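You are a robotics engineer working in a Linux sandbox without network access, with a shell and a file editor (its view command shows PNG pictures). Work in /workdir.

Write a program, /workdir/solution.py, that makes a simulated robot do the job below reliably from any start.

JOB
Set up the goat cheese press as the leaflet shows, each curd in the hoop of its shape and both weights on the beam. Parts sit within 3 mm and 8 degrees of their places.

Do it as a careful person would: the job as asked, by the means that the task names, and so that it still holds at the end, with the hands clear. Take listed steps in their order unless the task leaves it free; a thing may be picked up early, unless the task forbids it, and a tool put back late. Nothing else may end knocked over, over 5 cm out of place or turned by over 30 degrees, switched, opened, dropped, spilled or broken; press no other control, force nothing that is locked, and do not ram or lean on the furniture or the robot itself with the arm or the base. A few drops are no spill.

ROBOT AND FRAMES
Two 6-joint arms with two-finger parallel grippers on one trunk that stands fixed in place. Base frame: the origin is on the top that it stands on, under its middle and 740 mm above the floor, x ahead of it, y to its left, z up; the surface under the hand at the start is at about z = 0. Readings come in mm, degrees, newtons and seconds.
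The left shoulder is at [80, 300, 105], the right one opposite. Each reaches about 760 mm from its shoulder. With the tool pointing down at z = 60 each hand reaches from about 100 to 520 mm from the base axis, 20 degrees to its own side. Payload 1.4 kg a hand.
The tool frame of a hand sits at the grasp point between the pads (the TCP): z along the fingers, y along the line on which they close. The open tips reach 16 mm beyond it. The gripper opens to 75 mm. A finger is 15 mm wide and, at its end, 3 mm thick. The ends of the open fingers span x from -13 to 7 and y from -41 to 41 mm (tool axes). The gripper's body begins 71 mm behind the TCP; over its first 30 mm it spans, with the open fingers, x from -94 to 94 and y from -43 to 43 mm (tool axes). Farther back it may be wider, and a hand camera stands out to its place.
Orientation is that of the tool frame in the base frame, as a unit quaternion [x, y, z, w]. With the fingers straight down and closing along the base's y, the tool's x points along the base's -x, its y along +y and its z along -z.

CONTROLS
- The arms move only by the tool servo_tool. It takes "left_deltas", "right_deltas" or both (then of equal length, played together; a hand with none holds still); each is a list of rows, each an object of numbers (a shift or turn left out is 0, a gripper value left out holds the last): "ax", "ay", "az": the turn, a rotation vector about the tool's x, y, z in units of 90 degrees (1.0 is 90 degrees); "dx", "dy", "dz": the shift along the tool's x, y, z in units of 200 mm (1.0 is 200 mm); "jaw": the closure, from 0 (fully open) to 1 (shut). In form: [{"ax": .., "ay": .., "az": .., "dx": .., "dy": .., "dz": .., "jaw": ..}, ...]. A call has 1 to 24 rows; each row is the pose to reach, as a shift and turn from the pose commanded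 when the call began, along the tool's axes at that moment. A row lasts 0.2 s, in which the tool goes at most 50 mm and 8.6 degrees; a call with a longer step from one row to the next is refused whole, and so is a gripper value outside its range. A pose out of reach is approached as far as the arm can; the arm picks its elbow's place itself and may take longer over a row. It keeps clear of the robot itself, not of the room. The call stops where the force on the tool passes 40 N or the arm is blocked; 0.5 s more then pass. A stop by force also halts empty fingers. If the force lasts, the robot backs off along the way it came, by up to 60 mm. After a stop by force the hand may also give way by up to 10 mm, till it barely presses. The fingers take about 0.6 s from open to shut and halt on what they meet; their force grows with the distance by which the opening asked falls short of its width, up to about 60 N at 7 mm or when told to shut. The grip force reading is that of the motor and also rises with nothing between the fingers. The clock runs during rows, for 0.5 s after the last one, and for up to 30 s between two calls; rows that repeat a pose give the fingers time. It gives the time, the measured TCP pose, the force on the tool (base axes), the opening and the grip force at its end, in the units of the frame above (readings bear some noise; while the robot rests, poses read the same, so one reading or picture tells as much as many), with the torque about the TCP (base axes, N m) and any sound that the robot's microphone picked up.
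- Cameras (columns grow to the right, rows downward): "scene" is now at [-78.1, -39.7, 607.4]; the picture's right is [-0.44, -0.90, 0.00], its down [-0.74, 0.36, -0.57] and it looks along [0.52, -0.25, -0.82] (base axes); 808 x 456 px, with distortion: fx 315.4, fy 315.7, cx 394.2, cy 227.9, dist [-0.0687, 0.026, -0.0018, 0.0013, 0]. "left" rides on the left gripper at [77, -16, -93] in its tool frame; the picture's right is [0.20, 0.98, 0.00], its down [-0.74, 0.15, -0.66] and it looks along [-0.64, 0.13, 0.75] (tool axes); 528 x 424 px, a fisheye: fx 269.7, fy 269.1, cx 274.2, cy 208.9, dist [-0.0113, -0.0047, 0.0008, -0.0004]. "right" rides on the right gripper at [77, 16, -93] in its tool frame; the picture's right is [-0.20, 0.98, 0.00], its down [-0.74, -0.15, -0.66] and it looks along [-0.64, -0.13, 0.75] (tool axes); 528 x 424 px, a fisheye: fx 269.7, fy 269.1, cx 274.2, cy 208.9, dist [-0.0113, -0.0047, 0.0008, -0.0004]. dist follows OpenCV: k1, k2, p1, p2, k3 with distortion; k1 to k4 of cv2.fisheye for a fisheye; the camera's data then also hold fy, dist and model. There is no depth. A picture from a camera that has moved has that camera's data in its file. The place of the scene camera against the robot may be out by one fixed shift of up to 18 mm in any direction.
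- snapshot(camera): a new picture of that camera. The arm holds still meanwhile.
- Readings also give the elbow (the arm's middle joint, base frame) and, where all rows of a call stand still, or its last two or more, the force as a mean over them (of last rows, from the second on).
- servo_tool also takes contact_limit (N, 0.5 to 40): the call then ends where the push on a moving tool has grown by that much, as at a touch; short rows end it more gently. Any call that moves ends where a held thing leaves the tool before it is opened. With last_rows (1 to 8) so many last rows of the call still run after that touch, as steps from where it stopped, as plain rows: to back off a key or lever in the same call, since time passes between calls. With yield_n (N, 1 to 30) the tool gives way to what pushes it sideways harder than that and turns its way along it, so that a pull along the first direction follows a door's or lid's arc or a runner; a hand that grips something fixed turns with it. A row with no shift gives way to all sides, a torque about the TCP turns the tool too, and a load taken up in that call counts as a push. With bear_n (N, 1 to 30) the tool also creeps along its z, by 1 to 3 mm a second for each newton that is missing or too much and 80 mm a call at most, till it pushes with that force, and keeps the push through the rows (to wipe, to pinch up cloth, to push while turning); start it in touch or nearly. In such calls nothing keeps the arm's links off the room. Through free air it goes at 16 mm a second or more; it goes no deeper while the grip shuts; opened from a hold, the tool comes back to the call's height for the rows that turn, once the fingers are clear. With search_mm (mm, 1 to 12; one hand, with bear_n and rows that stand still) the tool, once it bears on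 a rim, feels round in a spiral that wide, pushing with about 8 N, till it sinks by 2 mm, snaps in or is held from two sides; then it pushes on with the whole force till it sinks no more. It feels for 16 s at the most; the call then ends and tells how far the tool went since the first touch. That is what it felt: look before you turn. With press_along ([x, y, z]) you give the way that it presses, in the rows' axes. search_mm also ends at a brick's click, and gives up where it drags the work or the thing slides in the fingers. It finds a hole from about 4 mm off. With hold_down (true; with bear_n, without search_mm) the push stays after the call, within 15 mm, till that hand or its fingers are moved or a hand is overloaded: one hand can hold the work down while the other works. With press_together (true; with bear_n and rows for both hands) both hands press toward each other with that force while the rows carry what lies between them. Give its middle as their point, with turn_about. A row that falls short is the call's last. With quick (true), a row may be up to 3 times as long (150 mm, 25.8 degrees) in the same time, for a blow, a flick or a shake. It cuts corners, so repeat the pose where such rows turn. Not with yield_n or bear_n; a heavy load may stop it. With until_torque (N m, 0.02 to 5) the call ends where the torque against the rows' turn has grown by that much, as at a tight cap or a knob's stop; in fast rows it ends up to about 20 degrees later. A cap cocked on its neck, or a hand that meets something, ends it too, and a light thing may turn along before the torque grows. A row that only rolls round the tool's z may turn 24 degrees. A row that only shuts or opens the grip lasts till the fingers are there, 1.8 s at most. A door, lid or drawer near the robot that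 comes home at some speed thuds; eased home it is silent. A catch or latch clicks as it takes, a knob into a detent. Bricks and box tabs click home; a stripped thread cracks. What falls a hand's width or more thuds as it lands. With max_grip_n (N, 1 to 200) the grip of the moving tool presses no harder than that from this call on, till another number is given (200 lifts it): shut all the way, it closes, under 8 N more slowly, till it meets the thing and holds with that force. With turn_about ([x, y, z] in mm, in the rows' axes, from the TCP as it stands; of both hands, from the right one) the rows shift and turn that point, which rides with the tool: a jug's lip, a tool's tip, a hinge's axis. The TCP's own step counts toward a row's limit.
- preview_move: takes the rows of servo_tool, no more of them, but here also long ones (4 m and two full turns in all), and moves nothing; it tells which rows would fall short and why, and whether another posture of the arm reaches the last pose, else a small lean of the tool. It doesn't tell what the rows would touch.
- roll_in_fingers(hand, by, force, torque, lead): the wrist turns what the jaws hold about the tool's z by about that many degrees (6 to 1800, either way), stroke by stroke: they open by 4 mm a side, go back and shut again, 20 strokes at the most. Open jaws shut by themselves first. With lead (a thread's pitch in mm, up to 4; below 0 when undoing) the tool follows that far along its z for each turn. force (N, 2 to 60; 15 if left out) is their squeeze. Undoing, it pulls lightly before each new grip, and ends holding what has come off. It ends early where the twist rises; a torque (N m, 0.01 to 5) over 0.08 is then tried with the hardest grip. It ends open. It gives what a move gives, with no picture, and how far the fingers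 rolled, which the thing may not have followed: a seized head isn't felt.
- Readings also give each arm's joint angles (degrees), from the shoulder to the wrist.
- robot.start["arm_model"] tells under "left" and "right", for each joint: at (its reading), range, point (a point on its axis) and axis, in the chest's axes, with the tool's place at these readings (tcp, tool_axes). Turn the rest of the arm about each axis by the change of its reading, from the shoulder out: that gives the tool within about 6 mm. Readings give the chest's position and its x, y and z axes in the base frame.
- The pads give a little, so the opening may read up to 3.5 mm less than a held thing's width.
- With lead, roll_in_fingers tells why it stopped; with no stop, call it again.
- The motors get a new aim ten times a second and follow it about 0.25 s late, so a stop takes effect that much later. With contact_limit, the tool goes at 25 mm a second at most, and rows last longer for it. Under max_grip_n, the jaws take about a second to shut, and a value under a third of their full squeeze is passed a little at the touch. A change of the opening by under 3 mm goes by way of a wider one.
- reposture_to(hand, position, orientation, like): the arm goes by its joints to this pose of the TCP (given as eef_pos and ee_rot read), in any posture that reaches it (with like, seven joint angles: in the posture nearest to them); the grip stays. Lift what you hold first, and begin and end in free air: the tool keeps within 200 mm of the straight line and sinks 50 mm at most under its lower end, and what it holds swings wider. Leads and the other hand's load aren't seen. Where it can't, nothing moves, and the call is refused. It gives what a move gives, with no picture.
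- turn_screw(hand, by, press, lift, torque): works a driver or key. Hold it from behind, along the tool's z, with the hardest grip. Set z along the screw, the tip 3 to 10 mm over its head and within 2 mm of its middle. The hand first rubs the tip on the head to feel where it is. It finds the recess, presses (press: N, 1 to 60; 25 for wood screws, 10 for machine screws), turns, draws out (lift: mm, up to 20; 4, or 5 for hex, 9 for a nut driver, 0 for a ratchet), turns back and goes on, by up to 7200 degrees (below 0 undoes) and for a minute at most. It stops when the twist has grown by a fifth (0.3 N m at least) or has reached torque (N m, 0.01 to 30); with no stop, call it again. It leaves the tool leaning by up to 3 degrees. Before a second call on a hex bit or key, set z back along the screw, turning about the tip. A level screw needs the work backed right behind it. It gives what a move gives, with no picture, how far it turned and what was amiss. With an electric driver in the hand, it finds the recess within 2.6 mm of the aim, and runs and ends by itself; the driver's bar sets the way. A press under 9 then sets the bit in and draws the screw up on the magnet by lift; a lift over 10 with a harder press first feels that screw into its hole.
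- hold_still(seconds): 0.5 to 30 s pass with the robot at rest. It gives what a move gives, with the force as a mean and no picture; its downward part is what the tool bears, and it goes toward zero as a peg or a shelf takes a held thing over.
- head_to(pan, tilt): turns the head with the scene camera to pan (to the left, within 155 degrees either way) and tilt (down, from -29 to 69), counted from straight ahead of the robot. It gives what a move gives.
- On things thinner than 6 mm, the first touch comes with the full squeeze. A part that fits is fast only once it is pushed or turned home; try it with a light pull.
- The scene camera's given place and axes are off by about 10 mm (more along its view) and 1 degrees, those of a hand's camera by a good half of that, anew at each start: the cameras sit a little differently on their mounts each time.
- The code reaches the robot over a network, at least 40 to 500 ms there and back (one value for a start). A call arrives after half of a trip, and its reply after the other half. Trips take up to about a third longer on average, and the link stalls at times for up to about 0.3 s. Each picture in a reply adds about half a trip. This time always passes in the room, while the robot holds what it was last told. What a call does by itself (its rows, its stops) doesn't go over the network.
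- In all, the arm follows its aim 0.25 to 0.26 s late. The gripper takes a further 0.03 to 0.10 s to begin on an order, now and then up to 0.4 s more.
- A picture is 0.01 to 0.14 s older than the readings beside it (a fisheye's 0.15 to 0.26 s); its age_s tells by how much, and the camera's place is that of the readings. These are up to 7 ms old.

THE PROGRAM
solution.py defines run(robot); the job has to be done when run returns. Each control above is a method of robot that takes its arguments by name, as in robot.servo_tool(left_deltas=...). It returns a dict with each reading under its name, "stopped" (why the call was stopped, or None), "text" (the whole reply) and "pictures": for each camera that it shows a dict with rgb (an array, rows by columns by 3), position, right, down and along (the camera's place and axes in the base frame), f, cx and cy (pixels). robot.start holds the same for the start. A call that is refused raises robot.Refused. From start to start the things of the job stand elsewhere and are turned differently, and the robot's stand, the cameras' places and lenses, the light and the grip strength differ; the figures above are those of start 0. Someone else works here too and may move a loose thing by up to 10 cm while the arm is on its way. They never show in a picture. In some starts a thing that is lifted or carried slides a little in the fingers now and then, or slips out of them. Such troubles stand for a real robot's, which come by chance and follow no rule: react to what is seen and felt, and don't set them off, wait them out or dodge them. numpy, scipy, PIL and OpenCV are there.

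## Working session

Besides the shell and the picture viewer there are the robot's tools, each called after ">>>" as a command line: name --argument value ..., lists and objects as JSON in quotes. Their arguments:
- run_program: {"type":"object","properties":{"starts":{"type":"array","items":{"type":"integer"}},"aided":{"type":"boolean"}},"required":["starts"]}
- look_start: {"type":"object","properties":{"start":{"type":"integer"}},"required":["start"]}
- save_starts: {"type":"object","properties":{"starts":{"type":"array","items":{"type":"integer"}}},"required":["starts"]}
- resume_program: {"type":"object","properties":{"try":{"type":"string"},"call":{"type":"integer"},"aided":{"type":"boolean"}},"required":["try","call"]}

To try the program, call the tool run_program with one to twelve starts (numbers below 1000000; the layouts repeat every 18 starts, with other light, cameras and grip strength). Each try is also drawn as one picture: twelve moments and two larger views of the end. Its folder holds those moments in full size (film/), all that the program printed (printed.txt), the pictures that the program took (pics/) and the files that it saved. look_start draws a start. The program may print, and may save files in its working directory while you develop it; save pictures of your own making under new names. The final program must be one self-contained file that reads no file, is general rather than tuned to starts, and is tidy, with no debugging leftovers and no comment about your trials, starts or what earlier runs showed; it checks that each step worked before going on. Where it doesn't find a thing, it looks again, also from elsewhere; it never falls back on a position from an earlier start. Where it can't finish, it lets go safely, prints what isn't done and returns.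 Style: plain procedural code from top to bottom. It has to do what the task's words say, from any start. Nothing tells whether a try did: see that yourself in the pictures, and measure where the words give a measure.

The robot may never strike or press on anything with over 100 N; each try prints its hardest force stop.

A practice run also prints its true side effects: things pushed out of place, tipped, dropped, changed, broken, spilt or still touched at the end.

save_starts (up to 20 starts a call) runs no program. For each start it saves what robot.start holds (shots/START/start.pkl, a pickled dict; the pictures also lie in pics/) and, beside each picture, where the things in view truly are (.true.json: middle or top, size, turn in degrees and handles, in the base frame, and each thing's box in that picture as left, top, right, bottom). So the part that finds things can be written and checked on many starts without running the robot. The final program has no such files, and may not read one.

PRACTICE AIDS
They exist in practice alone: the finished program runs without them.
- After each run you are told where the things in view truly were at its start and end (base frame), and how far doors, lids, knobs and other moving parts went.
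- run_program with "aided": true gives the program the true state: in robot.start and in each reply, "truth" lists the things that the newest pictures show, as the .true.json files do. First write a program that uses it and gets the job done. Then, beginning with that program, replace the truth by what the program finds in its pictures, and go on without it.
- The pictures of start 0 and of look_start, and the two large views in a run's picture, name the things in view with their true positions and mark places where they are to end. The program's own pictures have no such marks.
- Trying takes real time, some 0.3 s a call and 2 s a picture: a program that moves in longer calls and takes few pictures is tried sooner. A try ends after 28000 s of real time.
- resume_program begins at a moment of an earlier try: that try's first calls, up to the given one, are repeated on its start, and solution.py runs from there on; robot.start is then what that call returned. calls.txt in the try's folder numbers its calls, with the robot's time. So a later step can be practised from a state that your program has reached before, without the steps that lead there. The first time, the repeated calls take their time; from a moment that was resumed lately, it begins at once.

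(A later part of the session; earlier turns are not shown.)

View /workdir/v/leaf.png

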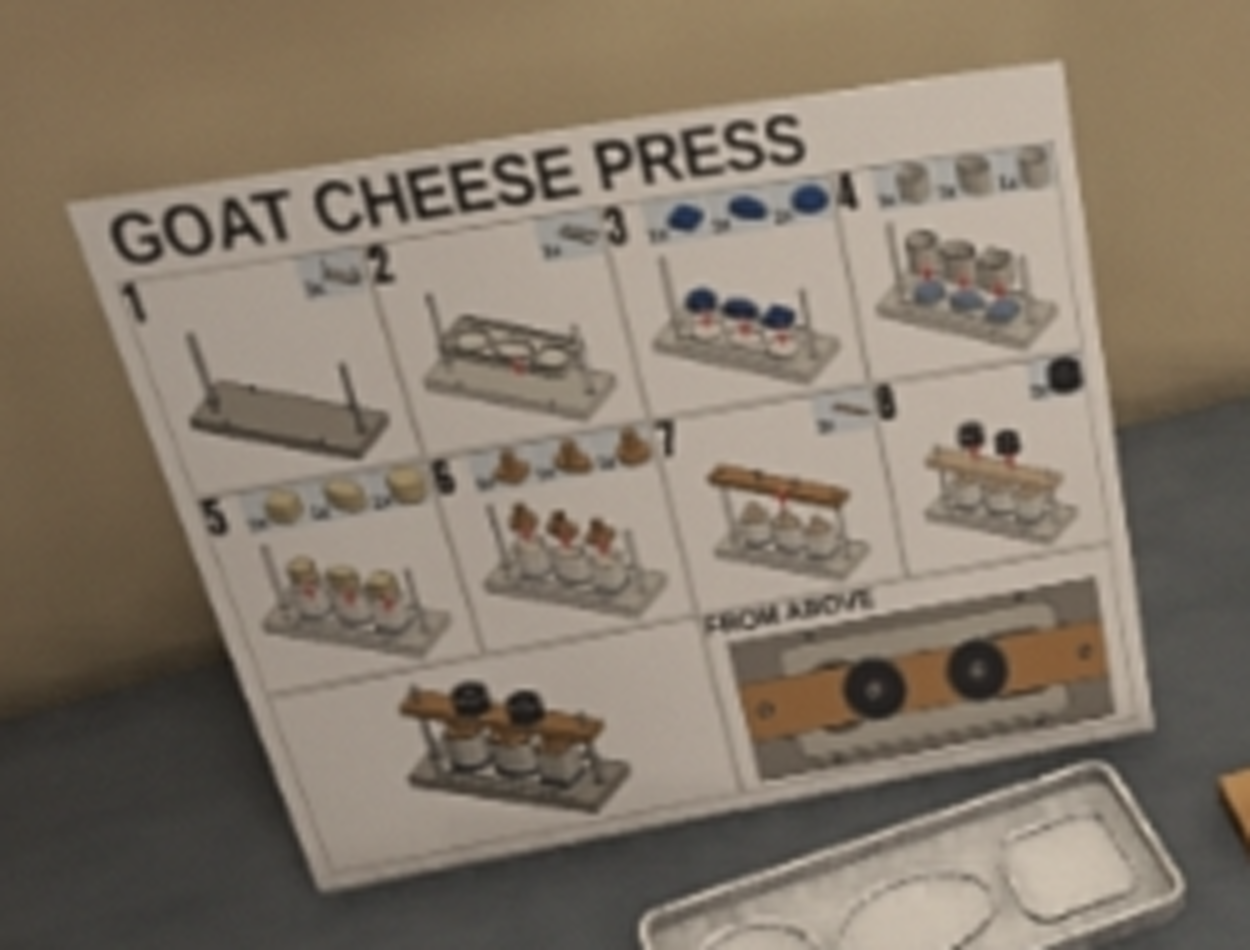

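View /workdir/v/m0.png

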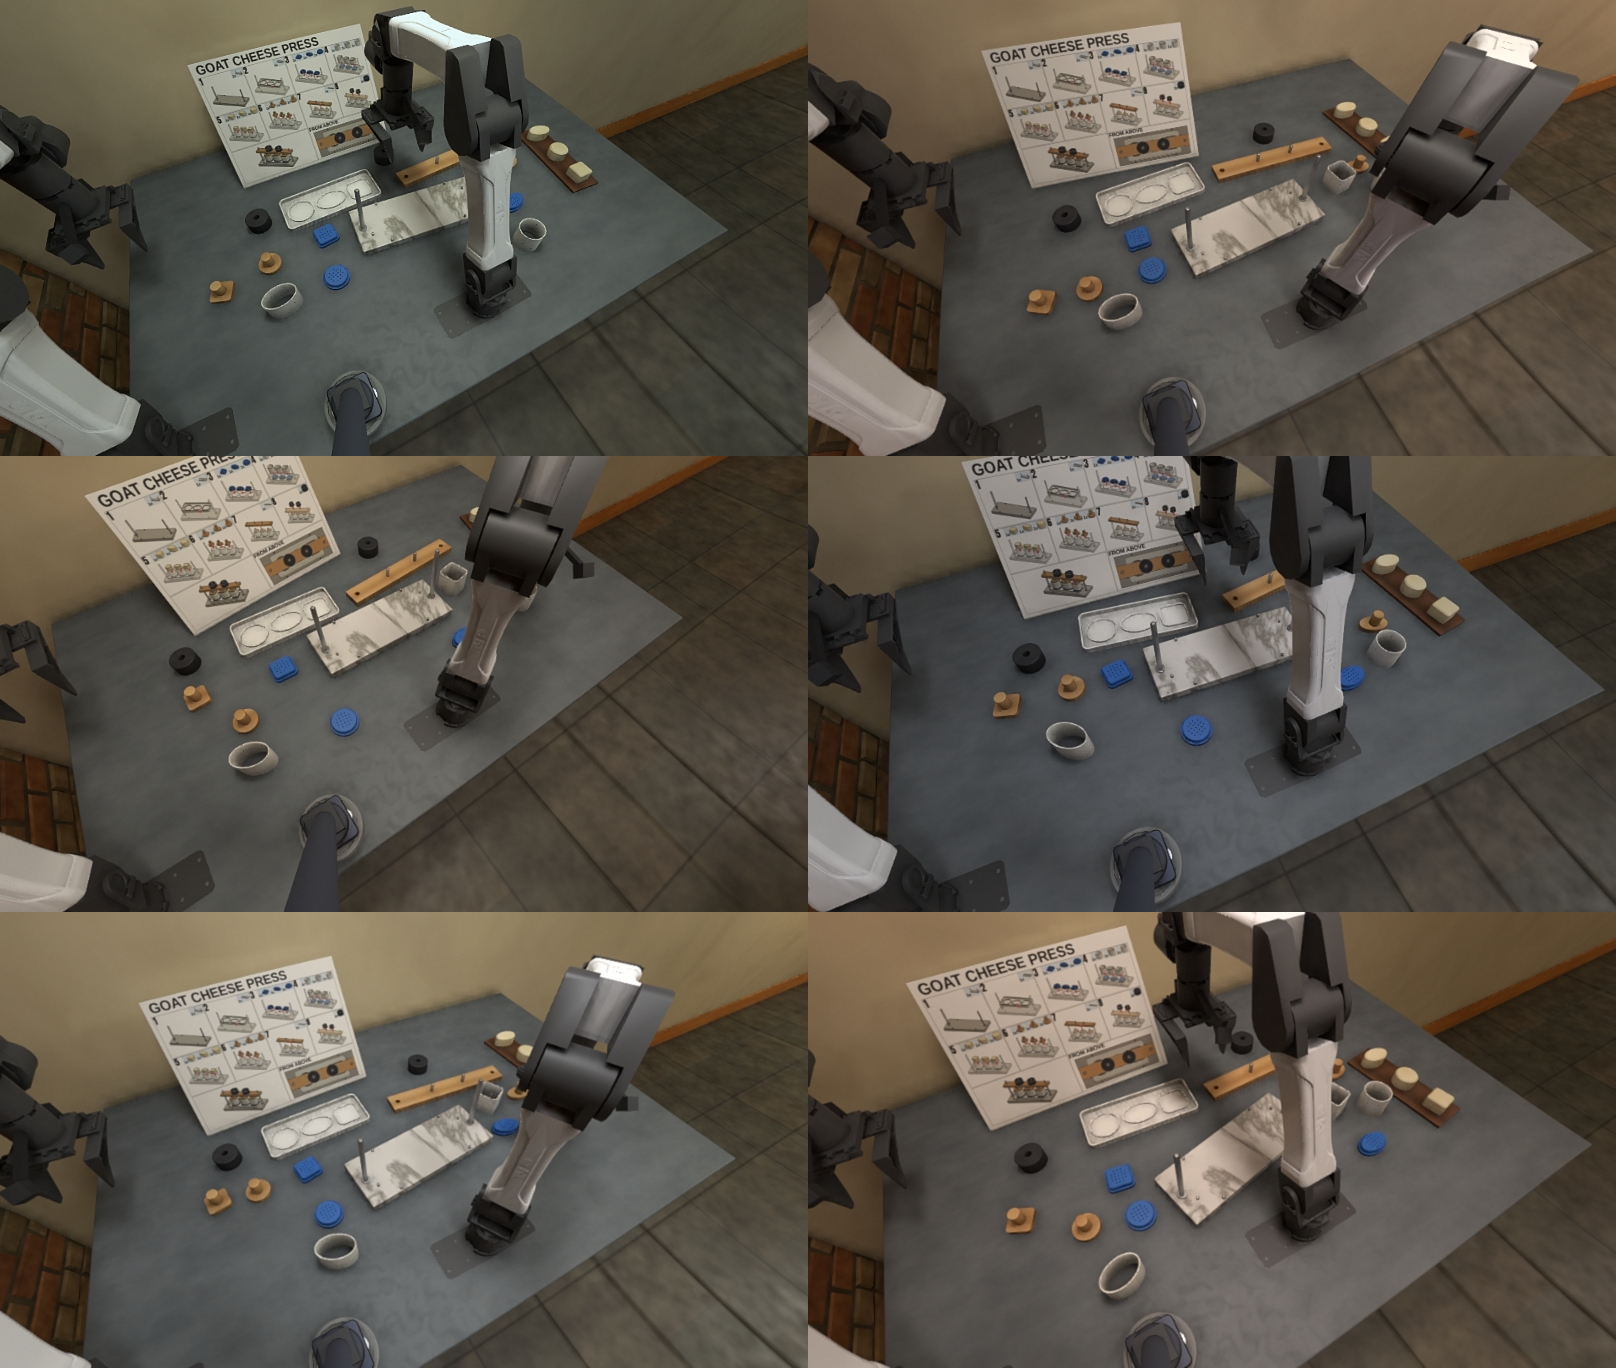

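```bash
cd /workdir; cat > solution.py <<'E'
import numpy as np, pickle, time, os, sys
from scipy.spatial.transform import Rotation as Rot
def run(robot):
    print(os.getcwd(), sys.version, os.cpu_count())
    print([a for a in dir(robot) if not a.startswith('_')])
    print(robot.start.keys())
    print(robot.start.get('truth'))
    t=time.time()
    r=robot.servo_tool(right_deltas=[{'dz':-0.05},{'dz':-0.1}])
    print(time.time()-t, r.keys(), list(r['pictures'].keys()) if 'pictures' in r else None); print(r['text'])
    t=time.time()
    r=robot.snapshot(camera='right')
    print(time.time()-t, r.keys(), list(r['pictures'].keys())); print(r['text']); print(r.get('truth'))
    t=time.time()
    r=robot.preview_move(right_deltas=[{'dz':-0.5},{'dx':-2}])
    print(time.time()-t, r.keys()); print(r['text'])
    t=time.time()
    r=robot.hold_still(seconds=0.5)
    print(time.time()-t, r.keys()); print(r['text'])
    t=time.time()
    r=robot.head_to(pan=-40,tilt=55)
    print(time.time()-t, r.keys(), list(r['pictures'].keys())); print(r['text'])
    t=time.time()
    r=robot.reposture_to(hand='right',position=[250,-300,150],orientation=[0,1,0,0])
    print(time.time()-t, r.keys(), list(r['pictures'].keys())); print(r['text'])
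    t=time.time(); a=np.random.rand(1000,1000); 
    for i in range(10): a@a
    print(time.time()-t)
E
```

```text
(no output)
```

>>> run_program --starts '[0]' --aided true

```text
start 0: the program ran to its end; ended at 5 s after 6 calls; force stops 0; side effects: none; picture: runs/003_start0/film.png
truly, at the start (base frame, mm): cheese press base middle [310.0, -290.0, 76.0], turned -96.0 degrees; whey tray middle [452.0, -115.0, 8.0], turned -89.0 degrees; round drain plate middle [244.0, -54.0, 8.0], turned -67.0 degrees; round cheese hoop middle [137.0, -471.0, 25.0], turned -114.0 degrees; round curd middle [317.0, -724.0, 23.0], turned -87.0 degrees; round follower middle [337.0, 66.0, 20.0], turned -71.0 degrees; oval drain plate middle [239.0, -512.0, 8.0], turned -73.0 degrees; oval cheese hoop middle [231.0, 61.0, 25.0], turned -82.0 degrees; oval curd middle [402.0, -730.0, 23.0], turned -103.0 degrees; oval follower middle [352.0, -586.0, 20.0], turned -73.0 degrees; square drain plate middle [355.0, -68.0, 8.0], turned -84.0 degrees; square cheese hoop middle [357.0, -502.0, 25.0], turned -96.0 degrees; square curd middle [232.0, -719.0, 23.0], turned -90.0 degrees; square follower middle [316.0, 176.0, 20.0], turned -109.0 degrees; press beam middle [436.0, -454.0, 20.0], turned -87.0 degrees; iron weight middle [459.0, 63.0, 16.0], turned -102.0 degrees
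truly, at the end (base frame, mm): cheese press base middle [310.0, -290.0, 76.0], turned -96.0 degrees; whey tray middle [452.0, -115.0, 8.0], turned -89.0 degrees; round drain plate middle [244.0, -54.0, 8.0], turned -67.0 degrees; round cheese hoop middle [137.0, -471.0, 25.0], turned -114.0 degrees; round curd middle [317.0, -724.0, 23.0], turned -87.0 degrees; round follower middle [337.0, 66.0, 20.0], turned -71.0 degrees; oval drain plate middle [239.0, -512.0, 8.0], turned -73.0 degrees; oval cheese hoop middle [231.0, 61.0, 25.0], turned -82.0 degrees; oval curd middle [402.0, -730.0, 23.0], turned -103.0 degrees; oval follower middle [352.0, -586.0, 20.0], turned -73.0 degrees; square drain plate middle [355.0, -68.0, 8.0], turned -84.0 degrees; square cheese hoop middle [357.0, -502.0, 25.0], turned -96.0 degrees; square curd middle [232.0, -719.0, 23.0], turned -90.0 degrees; square follower middle [316.0, 176.0, 20.0], turned -109.0 degrees; press beam middle [436.0, -454.0, 20.0], turned -87.0 degrees; iron weight middle [459.0, 63.0, 16.0], turned -102.0 degrees

right_joint angles: [0.3, 25.6, 0.0, 67.1, 87.2, 89.9, 0.4]
right_elbow: [193.8, -299.0, 344.4]
chest position: [-0.0, -0.2, 104.7]
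chest axes: [[1.0, 0.0, 0.0], [0.0, 1.0, 0.0], [0.0, 0.0, 1.0]]
head pan, tilt: [-25.9, 55.0]
1.6839025020599365 dict_keys(['stopped', 'text', 't', 'left_eef_pos', 'left_ee_rot', 'left_force', 'left_wrist_torque', 'left_opening', 'left_gripper_force', 'left_joint angles', 'left_elbow', 'right_eef_pos', 'right_ee_rot', 'right_force', 'right_wrist_torque', 'right_opening', 'right_gripper_force', 'right_joint angles', 'right_elbow', 'chest position', 'chest axes', 'head pan, tilt', 'truth', 'pictures']) []
t: 3.5
left_eef_pos: [398.8, 297.6, 131.4]
left_ee_rot: [-0.001, 1.0, -0.002, 0.001]
left_force: [-1.1, 0.2, -0.2]
left_wrist_torque: [-0.01, -0.02, -0.01]
left_opening: 75.0
left_gripper_force: 0.1
left_joint angles: [0.2, 25.0, 0.0, 72.5, 82.3, 89.8, 0.4]
left_elbow: [192.1, 300.5, 341.8]
right_eef_pos: [398.0, -298.0, 151.2]
right_ee_rot: [0.001, 1.0, 0.001, 0.0]
right_force: [-2.5, 0.0, -2.0]
right_wrist_torque: [0.03, 0.0, 0.0]
right_opening: 75.3
right_gripper_force: 0.1
right_joint angles: [0.3, 25.6, 0.0, 67.1, 87.2, 89.9, 0.4]
right_elbow: [193.8, -299.0, 344.4]
chest position: [-0.0, -0.2, 104.7]
chest axes: [[1.0, 0.0, 0.0], [0.0, 1.0, 0.0], [0.0, 0.0, 1.0]]
head pan, tilt: [-39.9, 55.0]
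1.8392770290374756 dict_keys(['stopped', 'text', 't', 'left_eef_pos', 'left_ee_rot', 'left_force', 'left_wrist_torque', 'left_opening', 'left_gripper_force', 'left_joint angles', 'left_elbow', 'right_eef_pos', 'right_ee_rot', 'right_force', 'right_wrist_torque', 'right_opening', 'right_gripper_force', 'right_joint angles', 'right_elbow', 'chest position', 'chest axes', 'head pan, tilt', 'truth', 'pictures']) []
t: 4.8
left_eef_pos: [398.8, 297.5, 131.4]
left_ee_rot: [-0.001, 1.0, -0.002, 0.002]
left_force: [0.4, -0.7, 0.8]
left_wrist_torque: [-0.02, 0.0, 0.02]
left_opening: 75.0
left_gripper_force: 0.0
left_joint angles: [0.3, 25.0, 0.0, 72.5, 82.3, 89.8, 0.4]
left_elbow: [192.1, 300.5, 341.8]
right_eef_pos: [250.4, -299.9, 150.2]
right_ee_rot: [0.002, 1.0, 0.001, -0.001]
right_force: [2.2, -0.6, 2.4]
right_wrist_torque: [0.01, 0.02, 0.0]
right_opening: 75.3
right_gripper_force: 0.0
right_joint angles: [-0.1, -7.9, 0.0, 106.2, 81.8, 89.9, 0.1]
right_elbow: [42.3, -299.8, 366.9]
chest position: [-0.0, -0.2, 104.7]
chest axes: [[1.0, -0.0001, 0.0], [0.0001, 1.0, 0.0], [0.0, 0.0, 1.0]]
head pan, tilt: [-39.9, 55.0]
0.38793277740478516
```

```bash
cd /workdir; ls -R runs/003_start0; cat runs/003_start0/calls.txt; cut -c1-700 runs/003_start0/printed.txt | grep -v '^left_\|^chest' | head -70
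```

```text
runs/003_start0:
calls.txt
film
film.png
pics
printed.txt
solution.py

runs/003_start0/film:
00_0s.png
01_0s.png
02_0s.png
03_0s.png
04_0s.png
05_0s.png
06_5s.png
07_5s.png
08_5s.png
09_5s.png
10_5s.png
11_5s.png

runs/003_start0/pics:
000_left.json
000_left.png
000_right.json
000_right.png
000_scene.json
000_scene.png
002_right.json
002_right.png
1 1.0 s servo_tool
2 1.1 s snapshot
3 1.2 s preview_move
4 2.3 s hold_still
5 3.5 s head_to
6 4.8 s reposture_to
/workdir/runs/003_start0 3.13.15 (main, Aug  5 2026, 12:25:43) [GCC 15.3.0] 2
['Refused', 'start']
dict_keys(['stopped', 'text', 't', 'left_eef_pos', 'left_ee_rot', 'left_force', 'left_wrist_torque', 'left_opening', 'left_gripper_force', 'left_joint angles', 'left_elbow', 'right_eef_pos', 'right_ee_rot', 'right_force', 'right_wrist_torque', 'right_opening', 'right_gripper_force', 'right_joint angles', 'right_elbow', 'chest position', 'chest axes', 'head pan, tilt', 'truth', 'pictures', 'arm_model'])
[{'name': 'cheese press base', 'centre': [310.0, -290.0, 76.0], 'size': [316.0, 120.0, 152.0], 'yaw': -96.0, 'tilt': 0, 'foot_top_z': [0.0, 152.0]}, {'name': 'whey tray', 'centre': [452.0, -115.0, 8.0], 'size': [241.0, 100.0, 15.0], 'yaw': -89.0, 'tilt': 0, 'foot_top_z': [0.0, 15.0]}, {'name': 'round drain plate', 'centre': [244.0, -54.0, 8.0], 'size': [57.0, 57.0, 15.0], 'yaw': -67.0, 'tilt': 0, 'foot_top_z': [0.0, 15.0]}, {'name': 'round cheese hoop', 'centre': [137.0, -471.0, 25.0], 'size': [57.0, 57.0, 50.0], 'yaw': -114.0, 'tilt': 0, 'foot_top_z': [0.0, 50.0]}, {'name': 'round curd', 'centre': [317.0, -724.0, 23.0], 'size': [49.0, 49.0, 30.0], 'yaw': -87.0, 'tilt': 0, 'foot_top_z': [8.0
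1.3089847564697266 dict_keys(['stopped', 'text', 't', 'left_eef_pos', 'left_ee_rot', 'left_force', 'left_wrist_torque', 'left_opening', 'left_gripper_force', 'left_joint angles', 'left_elbow', 'right_eef_pos', 'right_ee_rot', 'right_force', 'right_wrist_torque', 'right_opening', 'right_gripper_force', 'right_joint angles', 'right_elbow', "right joints allow a turn about the tool's z of", 'chest position', 'chest axes', 'head pan, tilt', 'truth', 'pictures']) []
t: 1.0
right_eef_pos: [397.8, -298.0, 151.1]
right_ee_rot: [0.001, 1.0, 0.001, 0.0]
right_force: [-3.5, 0.3, -2.2]
right_wrist_torque: [0.0, -0.04, -0.03]
right_opening: 75.3
right_gripper_force: 0.0
right_joint angles: [0.3, 25.6, 0.0, 67.1, 87.3, 89.9, 0.4]
right_elbow: [193.8, -299.0, 344.4]
right joints allow a turn about the tool's z of: [120.0, -120.0]
head pan, tilt: [-25.9, 55.0]
1.6895956993103027 dict_keys(['stopped', 'text', 'taken', 'truth', 'pictures']) ['right']
taken
[{'name': 'cheese press base', 'centre': [310.0, -290.0, 76.0], 'size': [316.0, 120.0, 152.0], 'yaw': -96.0, 'tilt': 0, 'foot_top_z': [0.0, 152.0]}, {'name': 'whey tray', 'centre': [452.0, -115.0, 8.0], 'size': [241.0, 100.0, 15.0], 'yaw': -89.0, 'tilt': 0, 'foot_top_z': [0.0, 15.0]}, {'name': 'round drain plate', 'centre': [244.0, -54.0, 8.0], 'size': [57.0, 57.0, 15.0], 'yaw': -67.0, 'tilt': 0, 'foot_top_z': [0.0, 15.0]}, {'name': 'round cheese hoop', 'centre': [137.0, -471.0, 25.0], 'size': [57.0, 57.0, 50.0], 'yaw': -114.0, 'tilt': 0, 'foot_top_z': [0.0, 50.0]}, {'name': 'round curd', 'centre': [317.0, -724.0, 23.0], 'size': [49.0, 49.0, 30.0], 'yaw': -87.0, 'tilt': 0, 'foot_top_z': [8.0
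0.48696374893188477 dict_keys(['stopped', 'text', 'right hand would fall short', 'truth', 'pictures'])
right hand would fall short: row 1, 2 (row 1: joint 4 at its end (1 is at the shoulder); short by 98.0 mm and 0.0 degrees; no clear posture reaches the last pose from here)
1.7267332077026367 dict_keys(['stopped', 'text', 't', 'left_eef_pos', 'left_ee_rot', 'left_force', 'left_mean force', 'left_wrist_torque', 'left_opening', 'left_gripper_force', 'left_joint angles', 'left_elbow', 'right_eef_pos', 'right_ee_rot', 'right_force', 'right_mean force', 'right_wrist_torque', 'right_opening', 'right_gripper_force', 'right_joint angles', 'right_elbow', 'chest position', 'chest axes', 'head pan, tilt', 'truth', 'pictures'])
t: 2.3
right_eef_pos: [397.9, -298.0, 151.2]
right_ee_rot: [0.001, 1.0, 0.001, 0.0]
right_force: [-2.3, 0.1, -0.9]
right_mean force: [-2.38, -0.21, -1.14]
right_wrist_torque: [-0.02, 0.02, 0.0]
right_opening: 75.3
right_gripper_force: 0.0
right_joint angles: [0.3, 25.6, 0.0, 67.1, 87.2, 89.9, 0.4]
right_elbow: [193.8, -299.0, 344.4]
head pan, tilt: [-25.9, 55.0]
1.6839025020599365 dict_keys(['stopped', 'text', 't', 'left_eef_pos', 'left_ee_rot', 'left_force', 'left_wrist_torque', 'left_opening', 'left_gripper_force', 'left_joint angles', 'left_elbow', 'right_eef_pos', 'right_ee_rot', 'right_force', 'right_wrist_torque', 'right_opening', 'right_gripper_force', 'right_joint angles', 'right_elbow', 'chest position', 'chest axes', 'head pan, tilt', 'truth', 'pictures']) []
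t: 3.5
right_eef_pos: [398.0, -298.0, 151.2]
right_ee_rot: [0.001, 1.0, 0.001, 0.0]
right_force: [-2.5, 0.0, -2.0]
right_wrist_torque: [0.03, 0.0, 0.0]
right_opening: 75.3
right_gripper_force: 0.1
right_joint angles: [0.3, 25.6, 0.0, 67.1, 87.2, 89.9, 0.4]
right_elbow: [193.8, -299.0, 344.4]
head pan, tilt: [-39.9, 55.0]
1.8392770290374756 dict_keys(['stopped', 'text', 't', 'left_eef_pos', 'left_ee_rot', 'left_force', 'left_wrist_torque', 'left_opening', 'left_gripper_force', 'left_joint angles', 'left_elbow', 'right_eef_pos', 'right_ee_rot', 'right_force', 'right_wrist_torque', 'right_opening', 'right_gripper_force', 'right_joint angles', 'right_elbow', 'chest position', 'chest axes', 'head pan, tilt', 'truth', 'pictures']) []
t: 4.8
right_eef_pos: [250.4, -299.9, 150.2]
right_ee_rot: [0.002, 1.0, 0.001, -0.001]
right_force: [2.2, -0.6, 2.4]
right_wrist_torque: [0.01, 0.02, 0.0]
right_opening: 75.3
right_gripper_force: 0.0
right_joint angles: [-0.1, -7.9, 0.0, 106.2, 81.8, 89.9, 0.1]
right_elbow: [42.3, -299.8, 366.9]
head pan, tilt: [-39.9, 55.0]
0.38793277740478516
```

View /workdir/runs/003_start0/film.png

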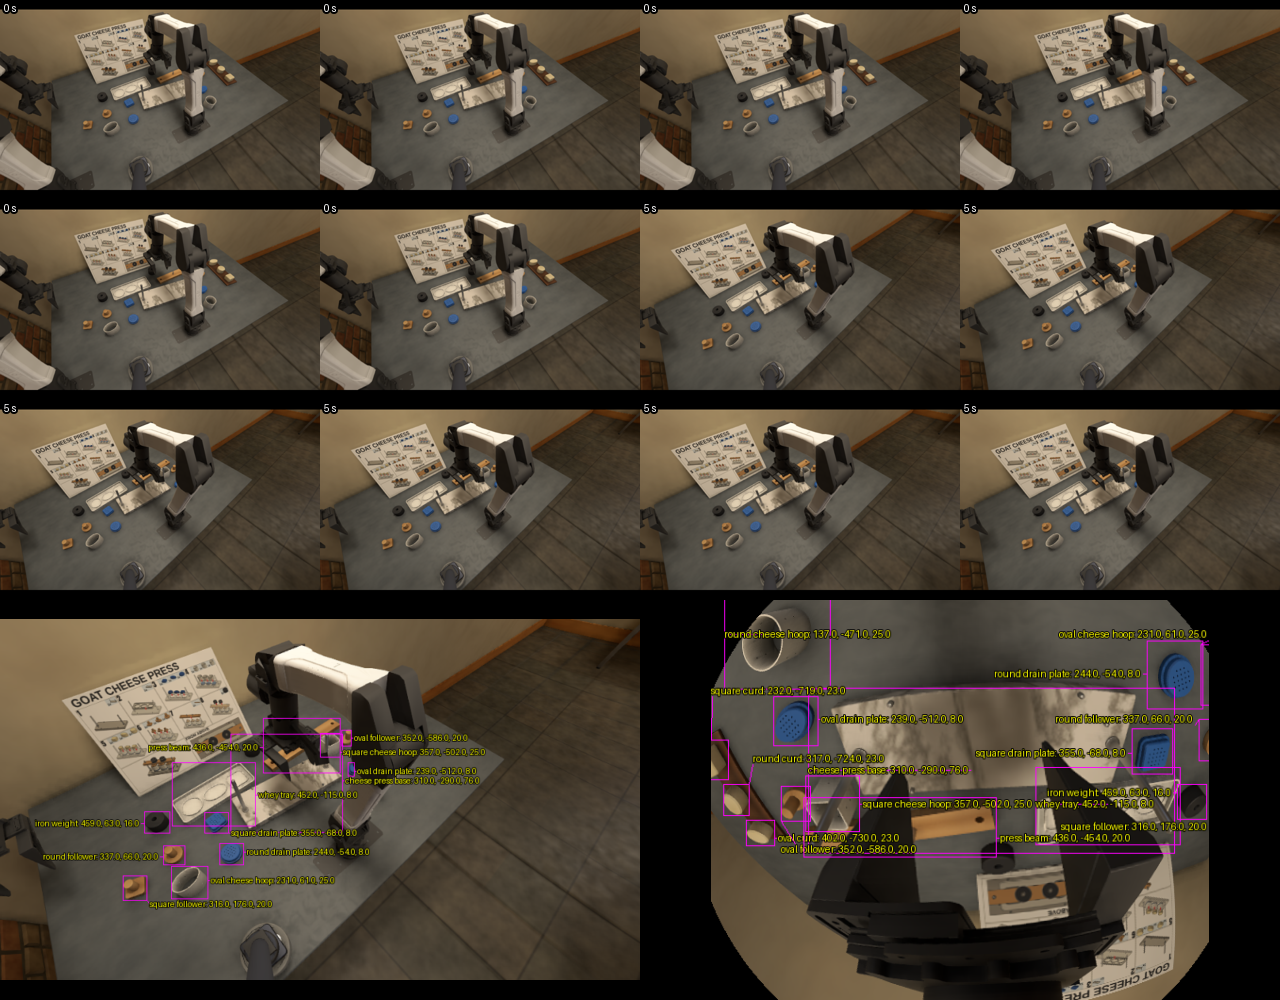

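```bash
cd /workdir; mkdir -p dev; cat > dev/kin.py <<'E'
import numpy as np
from scipy.spatial.transform import Rotation as Rot
def rv(v):
    v=np.asarray(v,float); a=np.linalg.norm(v)
    if a<1e-12: return np.eye(3)
    k=v/a; K=np.array([[0,-k[2],k[1]],[k[2],0,-k[0]],[-k[1],k[0],0]])
    return np.eye(3)+np.sin(a)*K+(1-np.cos(a))*K@K
def lg(R): return Rot.from_matrix(R).as_rotvec()
def mk(R,p):
    T=np.eye(4); T[:3,:3]=R; T[:3,3]=p; return T
J=[0,1,3,4,5,6]
class Arm:
    def __init__(s,start,h):
        m=start['arm_model'][h]; c=np.array(start['chest position'])
        s.at=np.radians(np.array(m['at'])[J]); s.rng=np.radians(np.array(m['range'])[J])
        s.pt=np.array(m['point'])[J]+c; s.ax=np.array(m['axis'])[J]; s.ax/=np.linalg.norm(s.ax,axis=1)[:,None]
        s.T0=mk(Rot.from_matrix(np.array(m['tool_axes']).T).as_matrix(),np.array(m['tcp'])+c)
    def fk(s,q,jac=False):
        T=np.eye(4); A=[];P=[]
        for i in range(6):
            A.append(T[:3,:3]@s.ax[i]); P.append(T[:3,:3]@s.pt[i]+T[:3,3])
            R=rv(s.ax[i]*(q[i]-s.at[i])); T=T@mk(R,s.pt[i]-R@s.pt[i])
        T=T@s.T0
        if not jac: return T
        A=np.array(A);P=np.array(P)
        return T,np.vstack([np.cross(A,T[:3,3]-P).T,A.T]),P
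    def ik(s,T,q=None):
        if q is None:
            d=T[:3,3]-s.pt[0]; q=np.radians([0,25,75,60,90,0.]); q[0]=np.arctan2(d[1],d[0])*s.ax[0][2]; q[5]=0
        q=q.copy()
        for it in range(60):
            F,Jc,_=s.fk(q,True); e=np.r_[T[:3,3]-F[:3,3],200*lg(T[:3,:3]@F[:3,:3].T)]
            if np.linalg.norm(e)<0.02: break
            Jc[3:]*=200; dq=Jc.T@np.linalg.solve(Jc@Jc.T+25*np.eye(6),e)
            q+=dq*min(1,0.4/np.abs(dq).max()); q[2]=max(q[2],np.radians(14.5))
        marg=np.degrees(np.minimum(q-s.rng[:,0],s.rng[:,1]-q)); marg[2]=min(marg[2],np.degrees(q[2])-14)
        return q,(marg.min() if np.linalg.norm(e)<0.5 else -99)
DOWN=np.diag([-1.,1,-1])
def pose(p,yaw,tilt=0,side=0):
    """yaw: heading of -x tool; tilt leans the fingers outward along heading"""
    return mk(rv([0,0,np.radians(yaw)])@rv([0,-np.radians(tilt),0])@rv([np.radians(side),0,0])@DOWN,p)
E
cd dev; python3 -c "
from kin import *
import pickle
s=pickle.load(open('../shots/1/start.pkl','rb'))
A=Arm(s,'right')
print(s['arm_model']['right'])
print(np.round(A.fk(np.radians([-0.1,-7.9,106.2,81.8,89.9,.1])),3))
for z in [10,30,60,100,130,150,175,200,250]:
    print('z',z,end=': ')
    for r in [100,150,180,220,260,300,350,400,450,500,550,600,630,660]:
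        ok=[t for t in range(-20,76,5) if A.ik(pose([60+r,-300,z],0,t))[1]>3]
        print(r,(ok[0],ok[-1]) if ok else None,end=' ')
    print()
"
python3 -c "
import cv2,numpy as np
a=cv2.imread('/workdir/shots/0/pics/000_scene.png')[90:290,0:200]
b=cv2.imread('/workdir/shots/5/pics/000_scene.png')[0:200,300:500]
cv2.imwrite('/workdir/v/a.png',cv2.resize(np.clip((np.hstack([a,b])/255.)**0.6*255,0,255).astype('uint8'),None,fx=3.5,fy=3.5,interpolation=cv2.INTER_CUBIC))"
```

```text
{'at': [-58.98, 1.18, 0.0, 101.89, 76.57, 90.19, -58.69], 'range': [[-148.0, 173.0], [-88.0, 118.0], [0.0, 0.0], [2.0, 175.0], [-88.0, 88.0], [2.0, 178.0], [-118.0, 118.0]], 'point': [[60.0, -300.0, -40.9], [70.3, -317.1, 0.0], [70.3, -317.1, 0.0], [73.1, -321.8, 264.0], [203.1, -537.9, 267.1], [223.7, -572.2, 193.3], [203.3, -538.6, 157.8]], 'axis': [[0.0, 0.0, 1.0], [0.857, 0.5153, 0.0], [0.0, 0.0, 0.0], [0.857, 0.5153, 0.0], [0.857, 0.5153, 0.0], [-0.5153, 0.857, -0.0064], [0.0004, -0.0072, -1.0]], 'slides': [False, False, False, False, False, False, False], 'tcp': [159.4, -539.3, 26.7], 'tool_axes': [[-1.0, 0.0051, -0.0005], [0.0051, 1.0, -0.0072], [0.0004, -0.0072, -1.0]]}
[[-1.00000e+00  4.00000e-03 -2.00000e-03  2.50416e+02]
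 [ 4.00000e-03  1.00000e+00  2.00000e-03 -2.99986e+02]
 [ 2.00000e-03  2.00000e-03 -1.00000e+00  1.50202e+02]
 [ 0.00000e+00  0.00000e+00  0.00000e+00  1.00000e+00]]
z 10: 100 (-20, 35) 150 (-20, 45) 180 (-20, 45) 220 (-20, 50) 260 (-20, 55) 300 (-20, 60) 350 (-15, 75) 400 (-10, 75) 450 (0, 75) 500 (10, 75) 550 (20, 75) 600 (30, 75) 630 (40, 75) 660 (45, 75) 
z 30: 100 (-20, 35) 150 (-20, 50) 180 (-20, 55) 220 (-20, 55) 260 (-20, 60) 300 (-20, 65) 350 (-15, 75) 400 (-5, 75) 450 (0, 75) 500 (10, 75) 550 (25, 75) 600 (35, 75) 630 (40, 75) 660 (50, 75) 
z 60: 100 (-20, 40) 150 (-20, 50) 180 (-20, 60) 220 (-20, 60) 260 (-20, 65) 300 (-15, 70) 350 (-10, 75) 400 (-5, 75) 450 (5, 75) 500 (15, 75) 550 (25, 75) 600 (35, 75) 630 (45, 75) 660 (50, 75) 
z 100: 100 (-20, 45) 150 (-20, 55) 180 (-20, 60) 220 (-15, 75) 260 (-15, 75) 300 (-10, 75) 350 (-5, 75) 400 (0, 75) 450 (10, 75) 500 (20, 75) 550 (30, 75) 600 (40, 75) 630 (45, 75) 660 (55, 75) 
z 130: 100 (0, 50) 150 (-10, 60) 180 (-10, 65) 220 (-10, 75) 260 (-5, 75) 300 (-5, 75) 350 (0, 75) 400 (5, 75) 450 (15, 75) 500 (20, 75) 550 (30, 75) 600 (45, 75) 630 (50, 75) 660 (55, 75) 
z 150: 100 (10, 55) 150 (0, 65) 180 (0, 70) 220 (0, 75) 260 (0, 75) 300 (0, 75) 350 (5, 75) 400 (10, 75) 450 (15, 75) 500 (25, 75) 550 (35, 75) 600 (45, 75) 630 (50, 75) 660 (60, 75) 
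z 175: 100 (20, 60) 150 (10, 65) 180 (5, 75) 220 (5, 75) 260 (5, 75) 300 (5, 75) 350 (10, 75) 400 (15, 75) 450 (20, 75) 500 (30, 75) 550 (40, 75) 600 (50, 75) 630 (55, 75) 660 (60, 75) 
z 200: 100 (30, 65) 150 (20, 70) 180 (15, 75) 220 (10, 75) 260 (10, 75) 300 (10, 75) 350 (15, 75) 400 (20, 75) 450 (25, 75) 500 (30, 75) 550 (40, 75) 600 (50, 75) 630 (55, 75) 660 (65, 75) 
z 250: 100 (45, 75) 150 (30, 75) 180 (30, 75) 220 (25, 75) 260 (25, 75) 300 (25, 75) 350 (25, 75) 400 (30, 75) 450 (35, 75) 500 (40, 75) 550 (50, 75) 600 (60, 75) 630 (65, 75) 660 (70, 75) 
```

View /workdir/v/a.png

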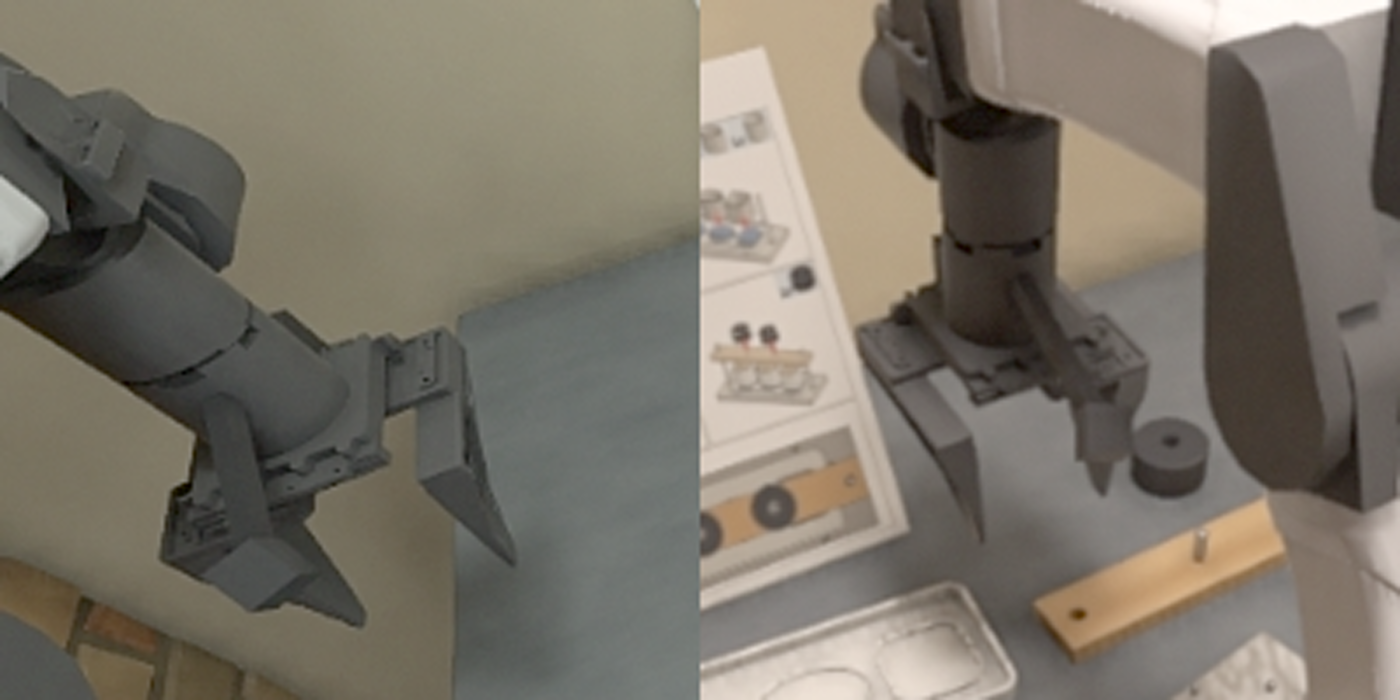

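```bash
cd /workdir; cat > dev/lib0.py <<'E'
import numpy as np, pickle, time
from kin import *
from scipy.spatial.transform import Slerp
class Bot:
    def __init__(s,robot):
        s.r=robot; s.last=robot.start; s.log=[]; s.arm={h:Arm(robot.start,h) for h in('left','right')}
        s.truth=robot.start.get('truth')
    def T(s,h='right'):
        return mk(Rot.from_quat(s.last[h+'_ee_rot']).as_matrix(),s.last[h+'_eef_pos'])
    def q(s,h='right'): return np.radians(np.array(s.last[h+'_joint angles'])[J])
    def path(s,Ts,h='right',jaw=None,step=40,astep=7,settle=1,**kw):
        cur=s.T(h); pts=[]
        for G in Ts:
            w=lg(cur[:3,:3].T@G[:3,:3]); d=G[:3,3]-cur[:3,3]
            n=int(max(1,np.ceil(np.linalg.norm(d)/step),np.ceil(np.degrees(np.linalg.norm(w))/astep)))
            pts+=[mk(cur[:3,:3]@rv(w*k/n),cur[:3,3]+d*k/n) for k in range(1,n+1)]; cur=G
        pts+=[cur]*settle
        ref=s.T(h)
        for i in range(0,len(pts),24):
            rows=[]
            for P in pts[i:i+24]:
                D=np.linalg.inv(ref)@P; w=lg(D[:3,:3])/(np.pi/2); d=D[:3,3]/200
                row=dict(zip(['ax','ay','az','dx','dy','dz'],map(float,np.r_[w,d])))
                if jaw is not None: row['jaw']=jaw
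                rows.append(row)
            s.last=s.r.servo_tool(**{h+'_deltas':rows},**kw); ref=P
            if s.last['stopped']:
                print('STOP',s.last['stopped']); return s.last['stopped']
    def snap(s,label,cams=('right',)):
        e={'label':label,'read':{k:v for k,v in s.last.items() if k not in('pictures','text')},'pics':{}}
        for c in cams:
            r=s.r.snapshot(camera=c); e['pics'][c]=r['pictures'][c]; e['truth']=r.get('truth')
        s.log.append(e); return e
    def save(s): pickle.dump(s.log,open('log.pkl','wb'))
    def mintilt(s,p,yaw=None,h='right'):
        b=s.arm[h].pt[0]; az=np.degrees(np.arctan2(p[1]-b[1],p[0]-b[0]))
        for t in range(0,76,3):
            T=lean(p,az if yaw is None else yaw,t,az)
            if s.arm[h].ik(T)[1]>4: return T
    def over(s,G,h='right',z=200,**kw):
        b=s.arm[h].pt[0]; C=s.T(h); a=C[:3,3]-b; g=G[:3,3]-b
        ra,rg=np.hypot(*a[:2]),np.hypot(*g[:2]); aa,ag=np.arctan2(a[1],a[0]),np.arctan2(g[1],g[0])
        Ts=[]
        for u in np.linspace(0,1,2+int(abs(ag-aa)/0.3)):
            r=min(ra+(rg-ra)*u,430); an=aa+(ag-aa)*u
            Ts.append(s.mintilt([b[0]+r*np.cos(an),b[1]+r*np.sin(an),z],h=h))
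        return s.path(Ts+[G],h,**kw)
def lean(p,yaw,tilt,az):
    ax=np.array([np.sin(np.radians(az)),-np.cos(np.radians(az)),0])
    return mk(rv(ax*np.radians(tilt))@rv([0,0,np.radians(yaw)])@DOWN,p)
E
cat > solution.py <<'E'
import sys; sys.path.insert(0,'/workdir/dev')
from lib0 import *
def run(robot):
    B=Bot(robot); tr={t['name']:t for t in robot.start['truth']}
    def look(name,p,dyaws=(0,),back=0,tilt=None):
        az=np.degrees(np.arctan2(p[1]+300,p[0]-60))
        for i,dy in enumerate(dyaws):
            T=B.mintilt(p,az+dy) if tilt is None else lean(p,az+dy,tilt,az)
            if T is None: print('no',name); continue
            if i==0: B.over(T,settle=2)
            else: B.path([T],settle=2)
            B.snap(name)
            print(name,np.round(T[:3,3]),np.round(B.T()[:3,3]-T[:3,3],1),B.last['right_force'])
    B.path([B.mintilt([380,-300,200])])
    for y in (-100,-300,-500):
        p=[330,y,210]; look('over',p)
    c=np.array(tr['cheese press base']['centre'])
    look('base',[c[0]+20,c[1],110],(0,))
    B.path([B.mintilt([c[0]+20,c[1],50])],settle=2); B.snap('base')
    B.path([B.mintilt([c[0]-90,c[1],50])],settle=2); B.snap('base')
    for n in tr:
        if 'base' in n: continue
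        p=np.array(tr[n]['centre']); p[2]=tr[n]['foot_top_z'][1]+35
        if 'beam' in n: p[2]=90
        if 'hoop' not in n and np.hypot(p[0]-60,p[1]+300)<330: p[2]=80
        look(n,p,(0,))
    B.over(lean([330,-300,210],0,20,0),settle=2)
    # gripper from the side
    B.path([lean([300,-130,200],30,20,30),lean([270,30,200],90,30,60)],settle=2)
    B.path([lean([300,250,200],0,20,0),lean([300,200,200],-45,50,-30)],'left',settle=2)
    B.snap('grip',('right','left','scene'))
    B.path([B.T()],jaw=1,settle=4)
    B.snap('grip',('right','left','scene'))
    B.save()
E
```

```text
(no output)
```

>>> run_program --starts '[0]' --aided true

```text
start 0: the program ran to its end; ended at 132 s after 62 calls; force stops 0; side effects: none; picture: runs/004_start0/film.png
truly, at the start (base frame, mm): cheese press base middle [310.0, -290.0, 76.0], turned -96.0 degrees; whey tray middle [452.0, -115.0, 8.0], turned -89.0 degrees; round drain plate middle [244.0, -54.0, 8.0], turned -67.0 degrees; round cheese hoop middle [137.0, -471.0, 25.0], turned -114.0 degrees; round curd middle [317.0, -724.0, 23.0], turned -87.0 degrees; round follower middle [337.0, 66.0, 20.0], turned -71.0 degrees; oval drain plate middle [239.0, -512.0, 8.0], turned -73.0 degrees; oval cheese hoop middle [231.0, 61.0, 25.0], turned -82.0 degrees; oval curd middle [402.0, -730.0, 23.0], turned -103.0 degrees; oval follower middle [352.0, -586.0, 20.0], turned -73.0 degrees; square drain plate middle [355.0, -68.0, 8.0], turned -84.0 degrees; square cheese hoop middle [357.0, -502.0, 25.0], turned -96.0 degrees; square curd middle [232.0, -719.0, 23.0], turned -90.0 degrees; square follower middle [316.0, 176.0, 20.0], turned -109.0 degrees; press beam middle [436.0, -454.0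, 20.0], turned -87.0 degrees; iron weight middle [459.0, 63.0, 16.0], turned -102.0 degrees
truly, at the end (base frame, mm): cheese press base middle [310.0, -290.0, 76.0], turned -96.0 degrees; whey tray middle [452.0, -115.0, 8.0], turned -89.0 degrees; round drain plate middle [244.0, -54.0, 8.0], turned -67.0 degrees; round cheese hoop middle [137.0, -471.0, 25.0], turned -114.0 degrees; round curd middle [317.0, -724.0, 23.0], turned -87.0 degrees; round follower middle [337.0, 66.0, 20.0], turned -71.0 degrees; oval drain plate middle [239.0, -512.0, 8.0], turned -73.0 degrees; oval cheese hoop middle [231.0, 61.0, 25.0], turned -82.0 degrees; oval curd middle [402.0, -730.0, 23.0], turned -103.0 degrees; oval follower middle [352.0, -586.0, 20.0], turned -73.0 degrees; square drain plate middle [355.0, -68.0, 8.0], turned -84.0 degrees; square cheese hoop middle [357.0, -502.0, 25.0], turned -96.0 degrees; square curd middle [232.0, -719.0, 23.0], turned -90.0 degrees; square follower middle [316.0, 176.0, 20.0], turned -109.0 degrees; press beam middle [436.0, -454.0, 20.0], turned -87.0 degrees; iron weight middle [459.0, 63.0, 16.0], turned -102.0 degrees
over [ 330. -100.  210.] [-2.3  0.4 -1.7] [-1.7, -1.4, -1.8]
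over [ 330. -300.  210.] [-0.2 -0.2  0.2] [1.2, 0.0, 1.1]
over [ 330. -500.  210.] [-1.6 -2.2  0.4] [-0.8, 0.3, -1.0]
base [ 330. -290.  110.] [-0.2  2.6  1.7] [-0.2, -0.3, 0.1]
whey tray [ 452. -115.   50.] [-0.9 -0.8  0.2] [-2.6, -1.6, 0.0]
round drain plate [244. -54.  80.] [-1.1  1.9  2.8] [-0.3, -1.0, 0.8]
round cheese hoop [ 137. -471.   85.] [ 1.1 -1.4  1.5] [-0.4, 0.0, 1.1]
round curd [ 317. -724.   73.] [-3.3  0.7 -2.5] [-1.9, 6.7, -1.1]
round follower [337.  66.  75.] [-0.8 -1.3 -1.3] [-0.5, 0.0, 0.5]
oval drain plate [ 239. -512.   80.] [ 2.6 -0.9  0.6] [0.6, -0.1, 0.9]
oval cheese hoop [231.  61.  85.] [-0.4 -0.1  3.1] [-0.7, -1.3, -0.6]
oval curd [ 402. -730.   73.] [2.5 1.5 4.1] [-0.4, 0.6, 2.0]
oval follower [ 352. -586.   75.] [-0.9  0.  -1.8] [-0.9, -0.3, 0.4]
square drain plate [355. -68.  50.] [-1.1  0.5 -0.3] [0.9, 0.1, 0.5]
square cheese hoop [ 357. -502.   85.] [-0.1 -0.2 -0.7] [0.1, -0.8, 0.1]
square curd [ 232. -719.   73.] [ 0.2  0.7 -0.2] [0.9, -1.3, 1.1]
square follower [316. 176.  75.] [ 3. -1.  1.] [0.1, 0.0, 0.3]
press beam [ 436. -454.   90.] [2.6 0.6 1.1] [-1.3, -0.2, -0.1]
iron weight [459.  63.  66.] [1.3 0.2 1. ] [-1.2, -0.8, 0.2]
```

```bash
cd /workdir; cat > dev/show.py <<'E'
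import pickle,cv2,numpy as np,sys
def bright(im,g=0.7):
    im=im/np.percentile(im,99.7); return (np.clip(im,0,1)**g*255).astype('uint8')
def sheet(ims,n,out,s=1):
    ims=[cv2.resize(i,None,fx=s,fy=s,interpolation=cv2.INTER_CUBIC) for i in ims]
    h=max(i.shape[0] for i in ims); w=max(i.shape[1] for i in ims)
    ims=[cv2.copyMakeBorder(i,0,h-i.shape[0],0,w-i.shape[1],0) for i in ims]
    while len(ims)%n: ims.append(ims[0]*0)
    cv2.imwrite('/workdir/v/'+out+'.png',np.vstack([np.hstack(ims[i:i+n]) for i in range(0,len(ims),n)])[...,::-1])
E
cd dev; python3 -c "
from show import *
L=pickle.load(open('../runs/004_start0/log.pkl','rb'))
print([(i,e['label']) for i,e in enumerate(L)])
ims=[bright(e['pics']['right']['rgb']) for e in L]
sheet(ims[:6],3,'a'); sheet([i[40:300,110:430] for i in ims[6:21]],5,'b')
sheet([bright(e['pics'][c]['rgb'])[:,:528] for e in L[-2:] for c in ('right','left','scene')],3,'c')
"
```

```text
[(0, 'over'), (1, 'over'), (2, 'over'), (3, 'base'), (4, 'base'), (5, 'base'), (6, 'whey tray'), (7, 'round drain plate'), (8, 'round cheese hoop'), (9, 'round curd'), (10, 'round follower'), (11, 'oval drain plate'), (12, 'oval cheese hoop'), (13, 'oval curd'), (14, 'oval follower'), (15, 'square drain plate'), (16, 'square cheese hoop'), (17, 'square curd'), (18, 'square follower'), (19, 'press beam'), (20, 'iron weight'), (21, 'grip'), (22, 'grip')]
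```

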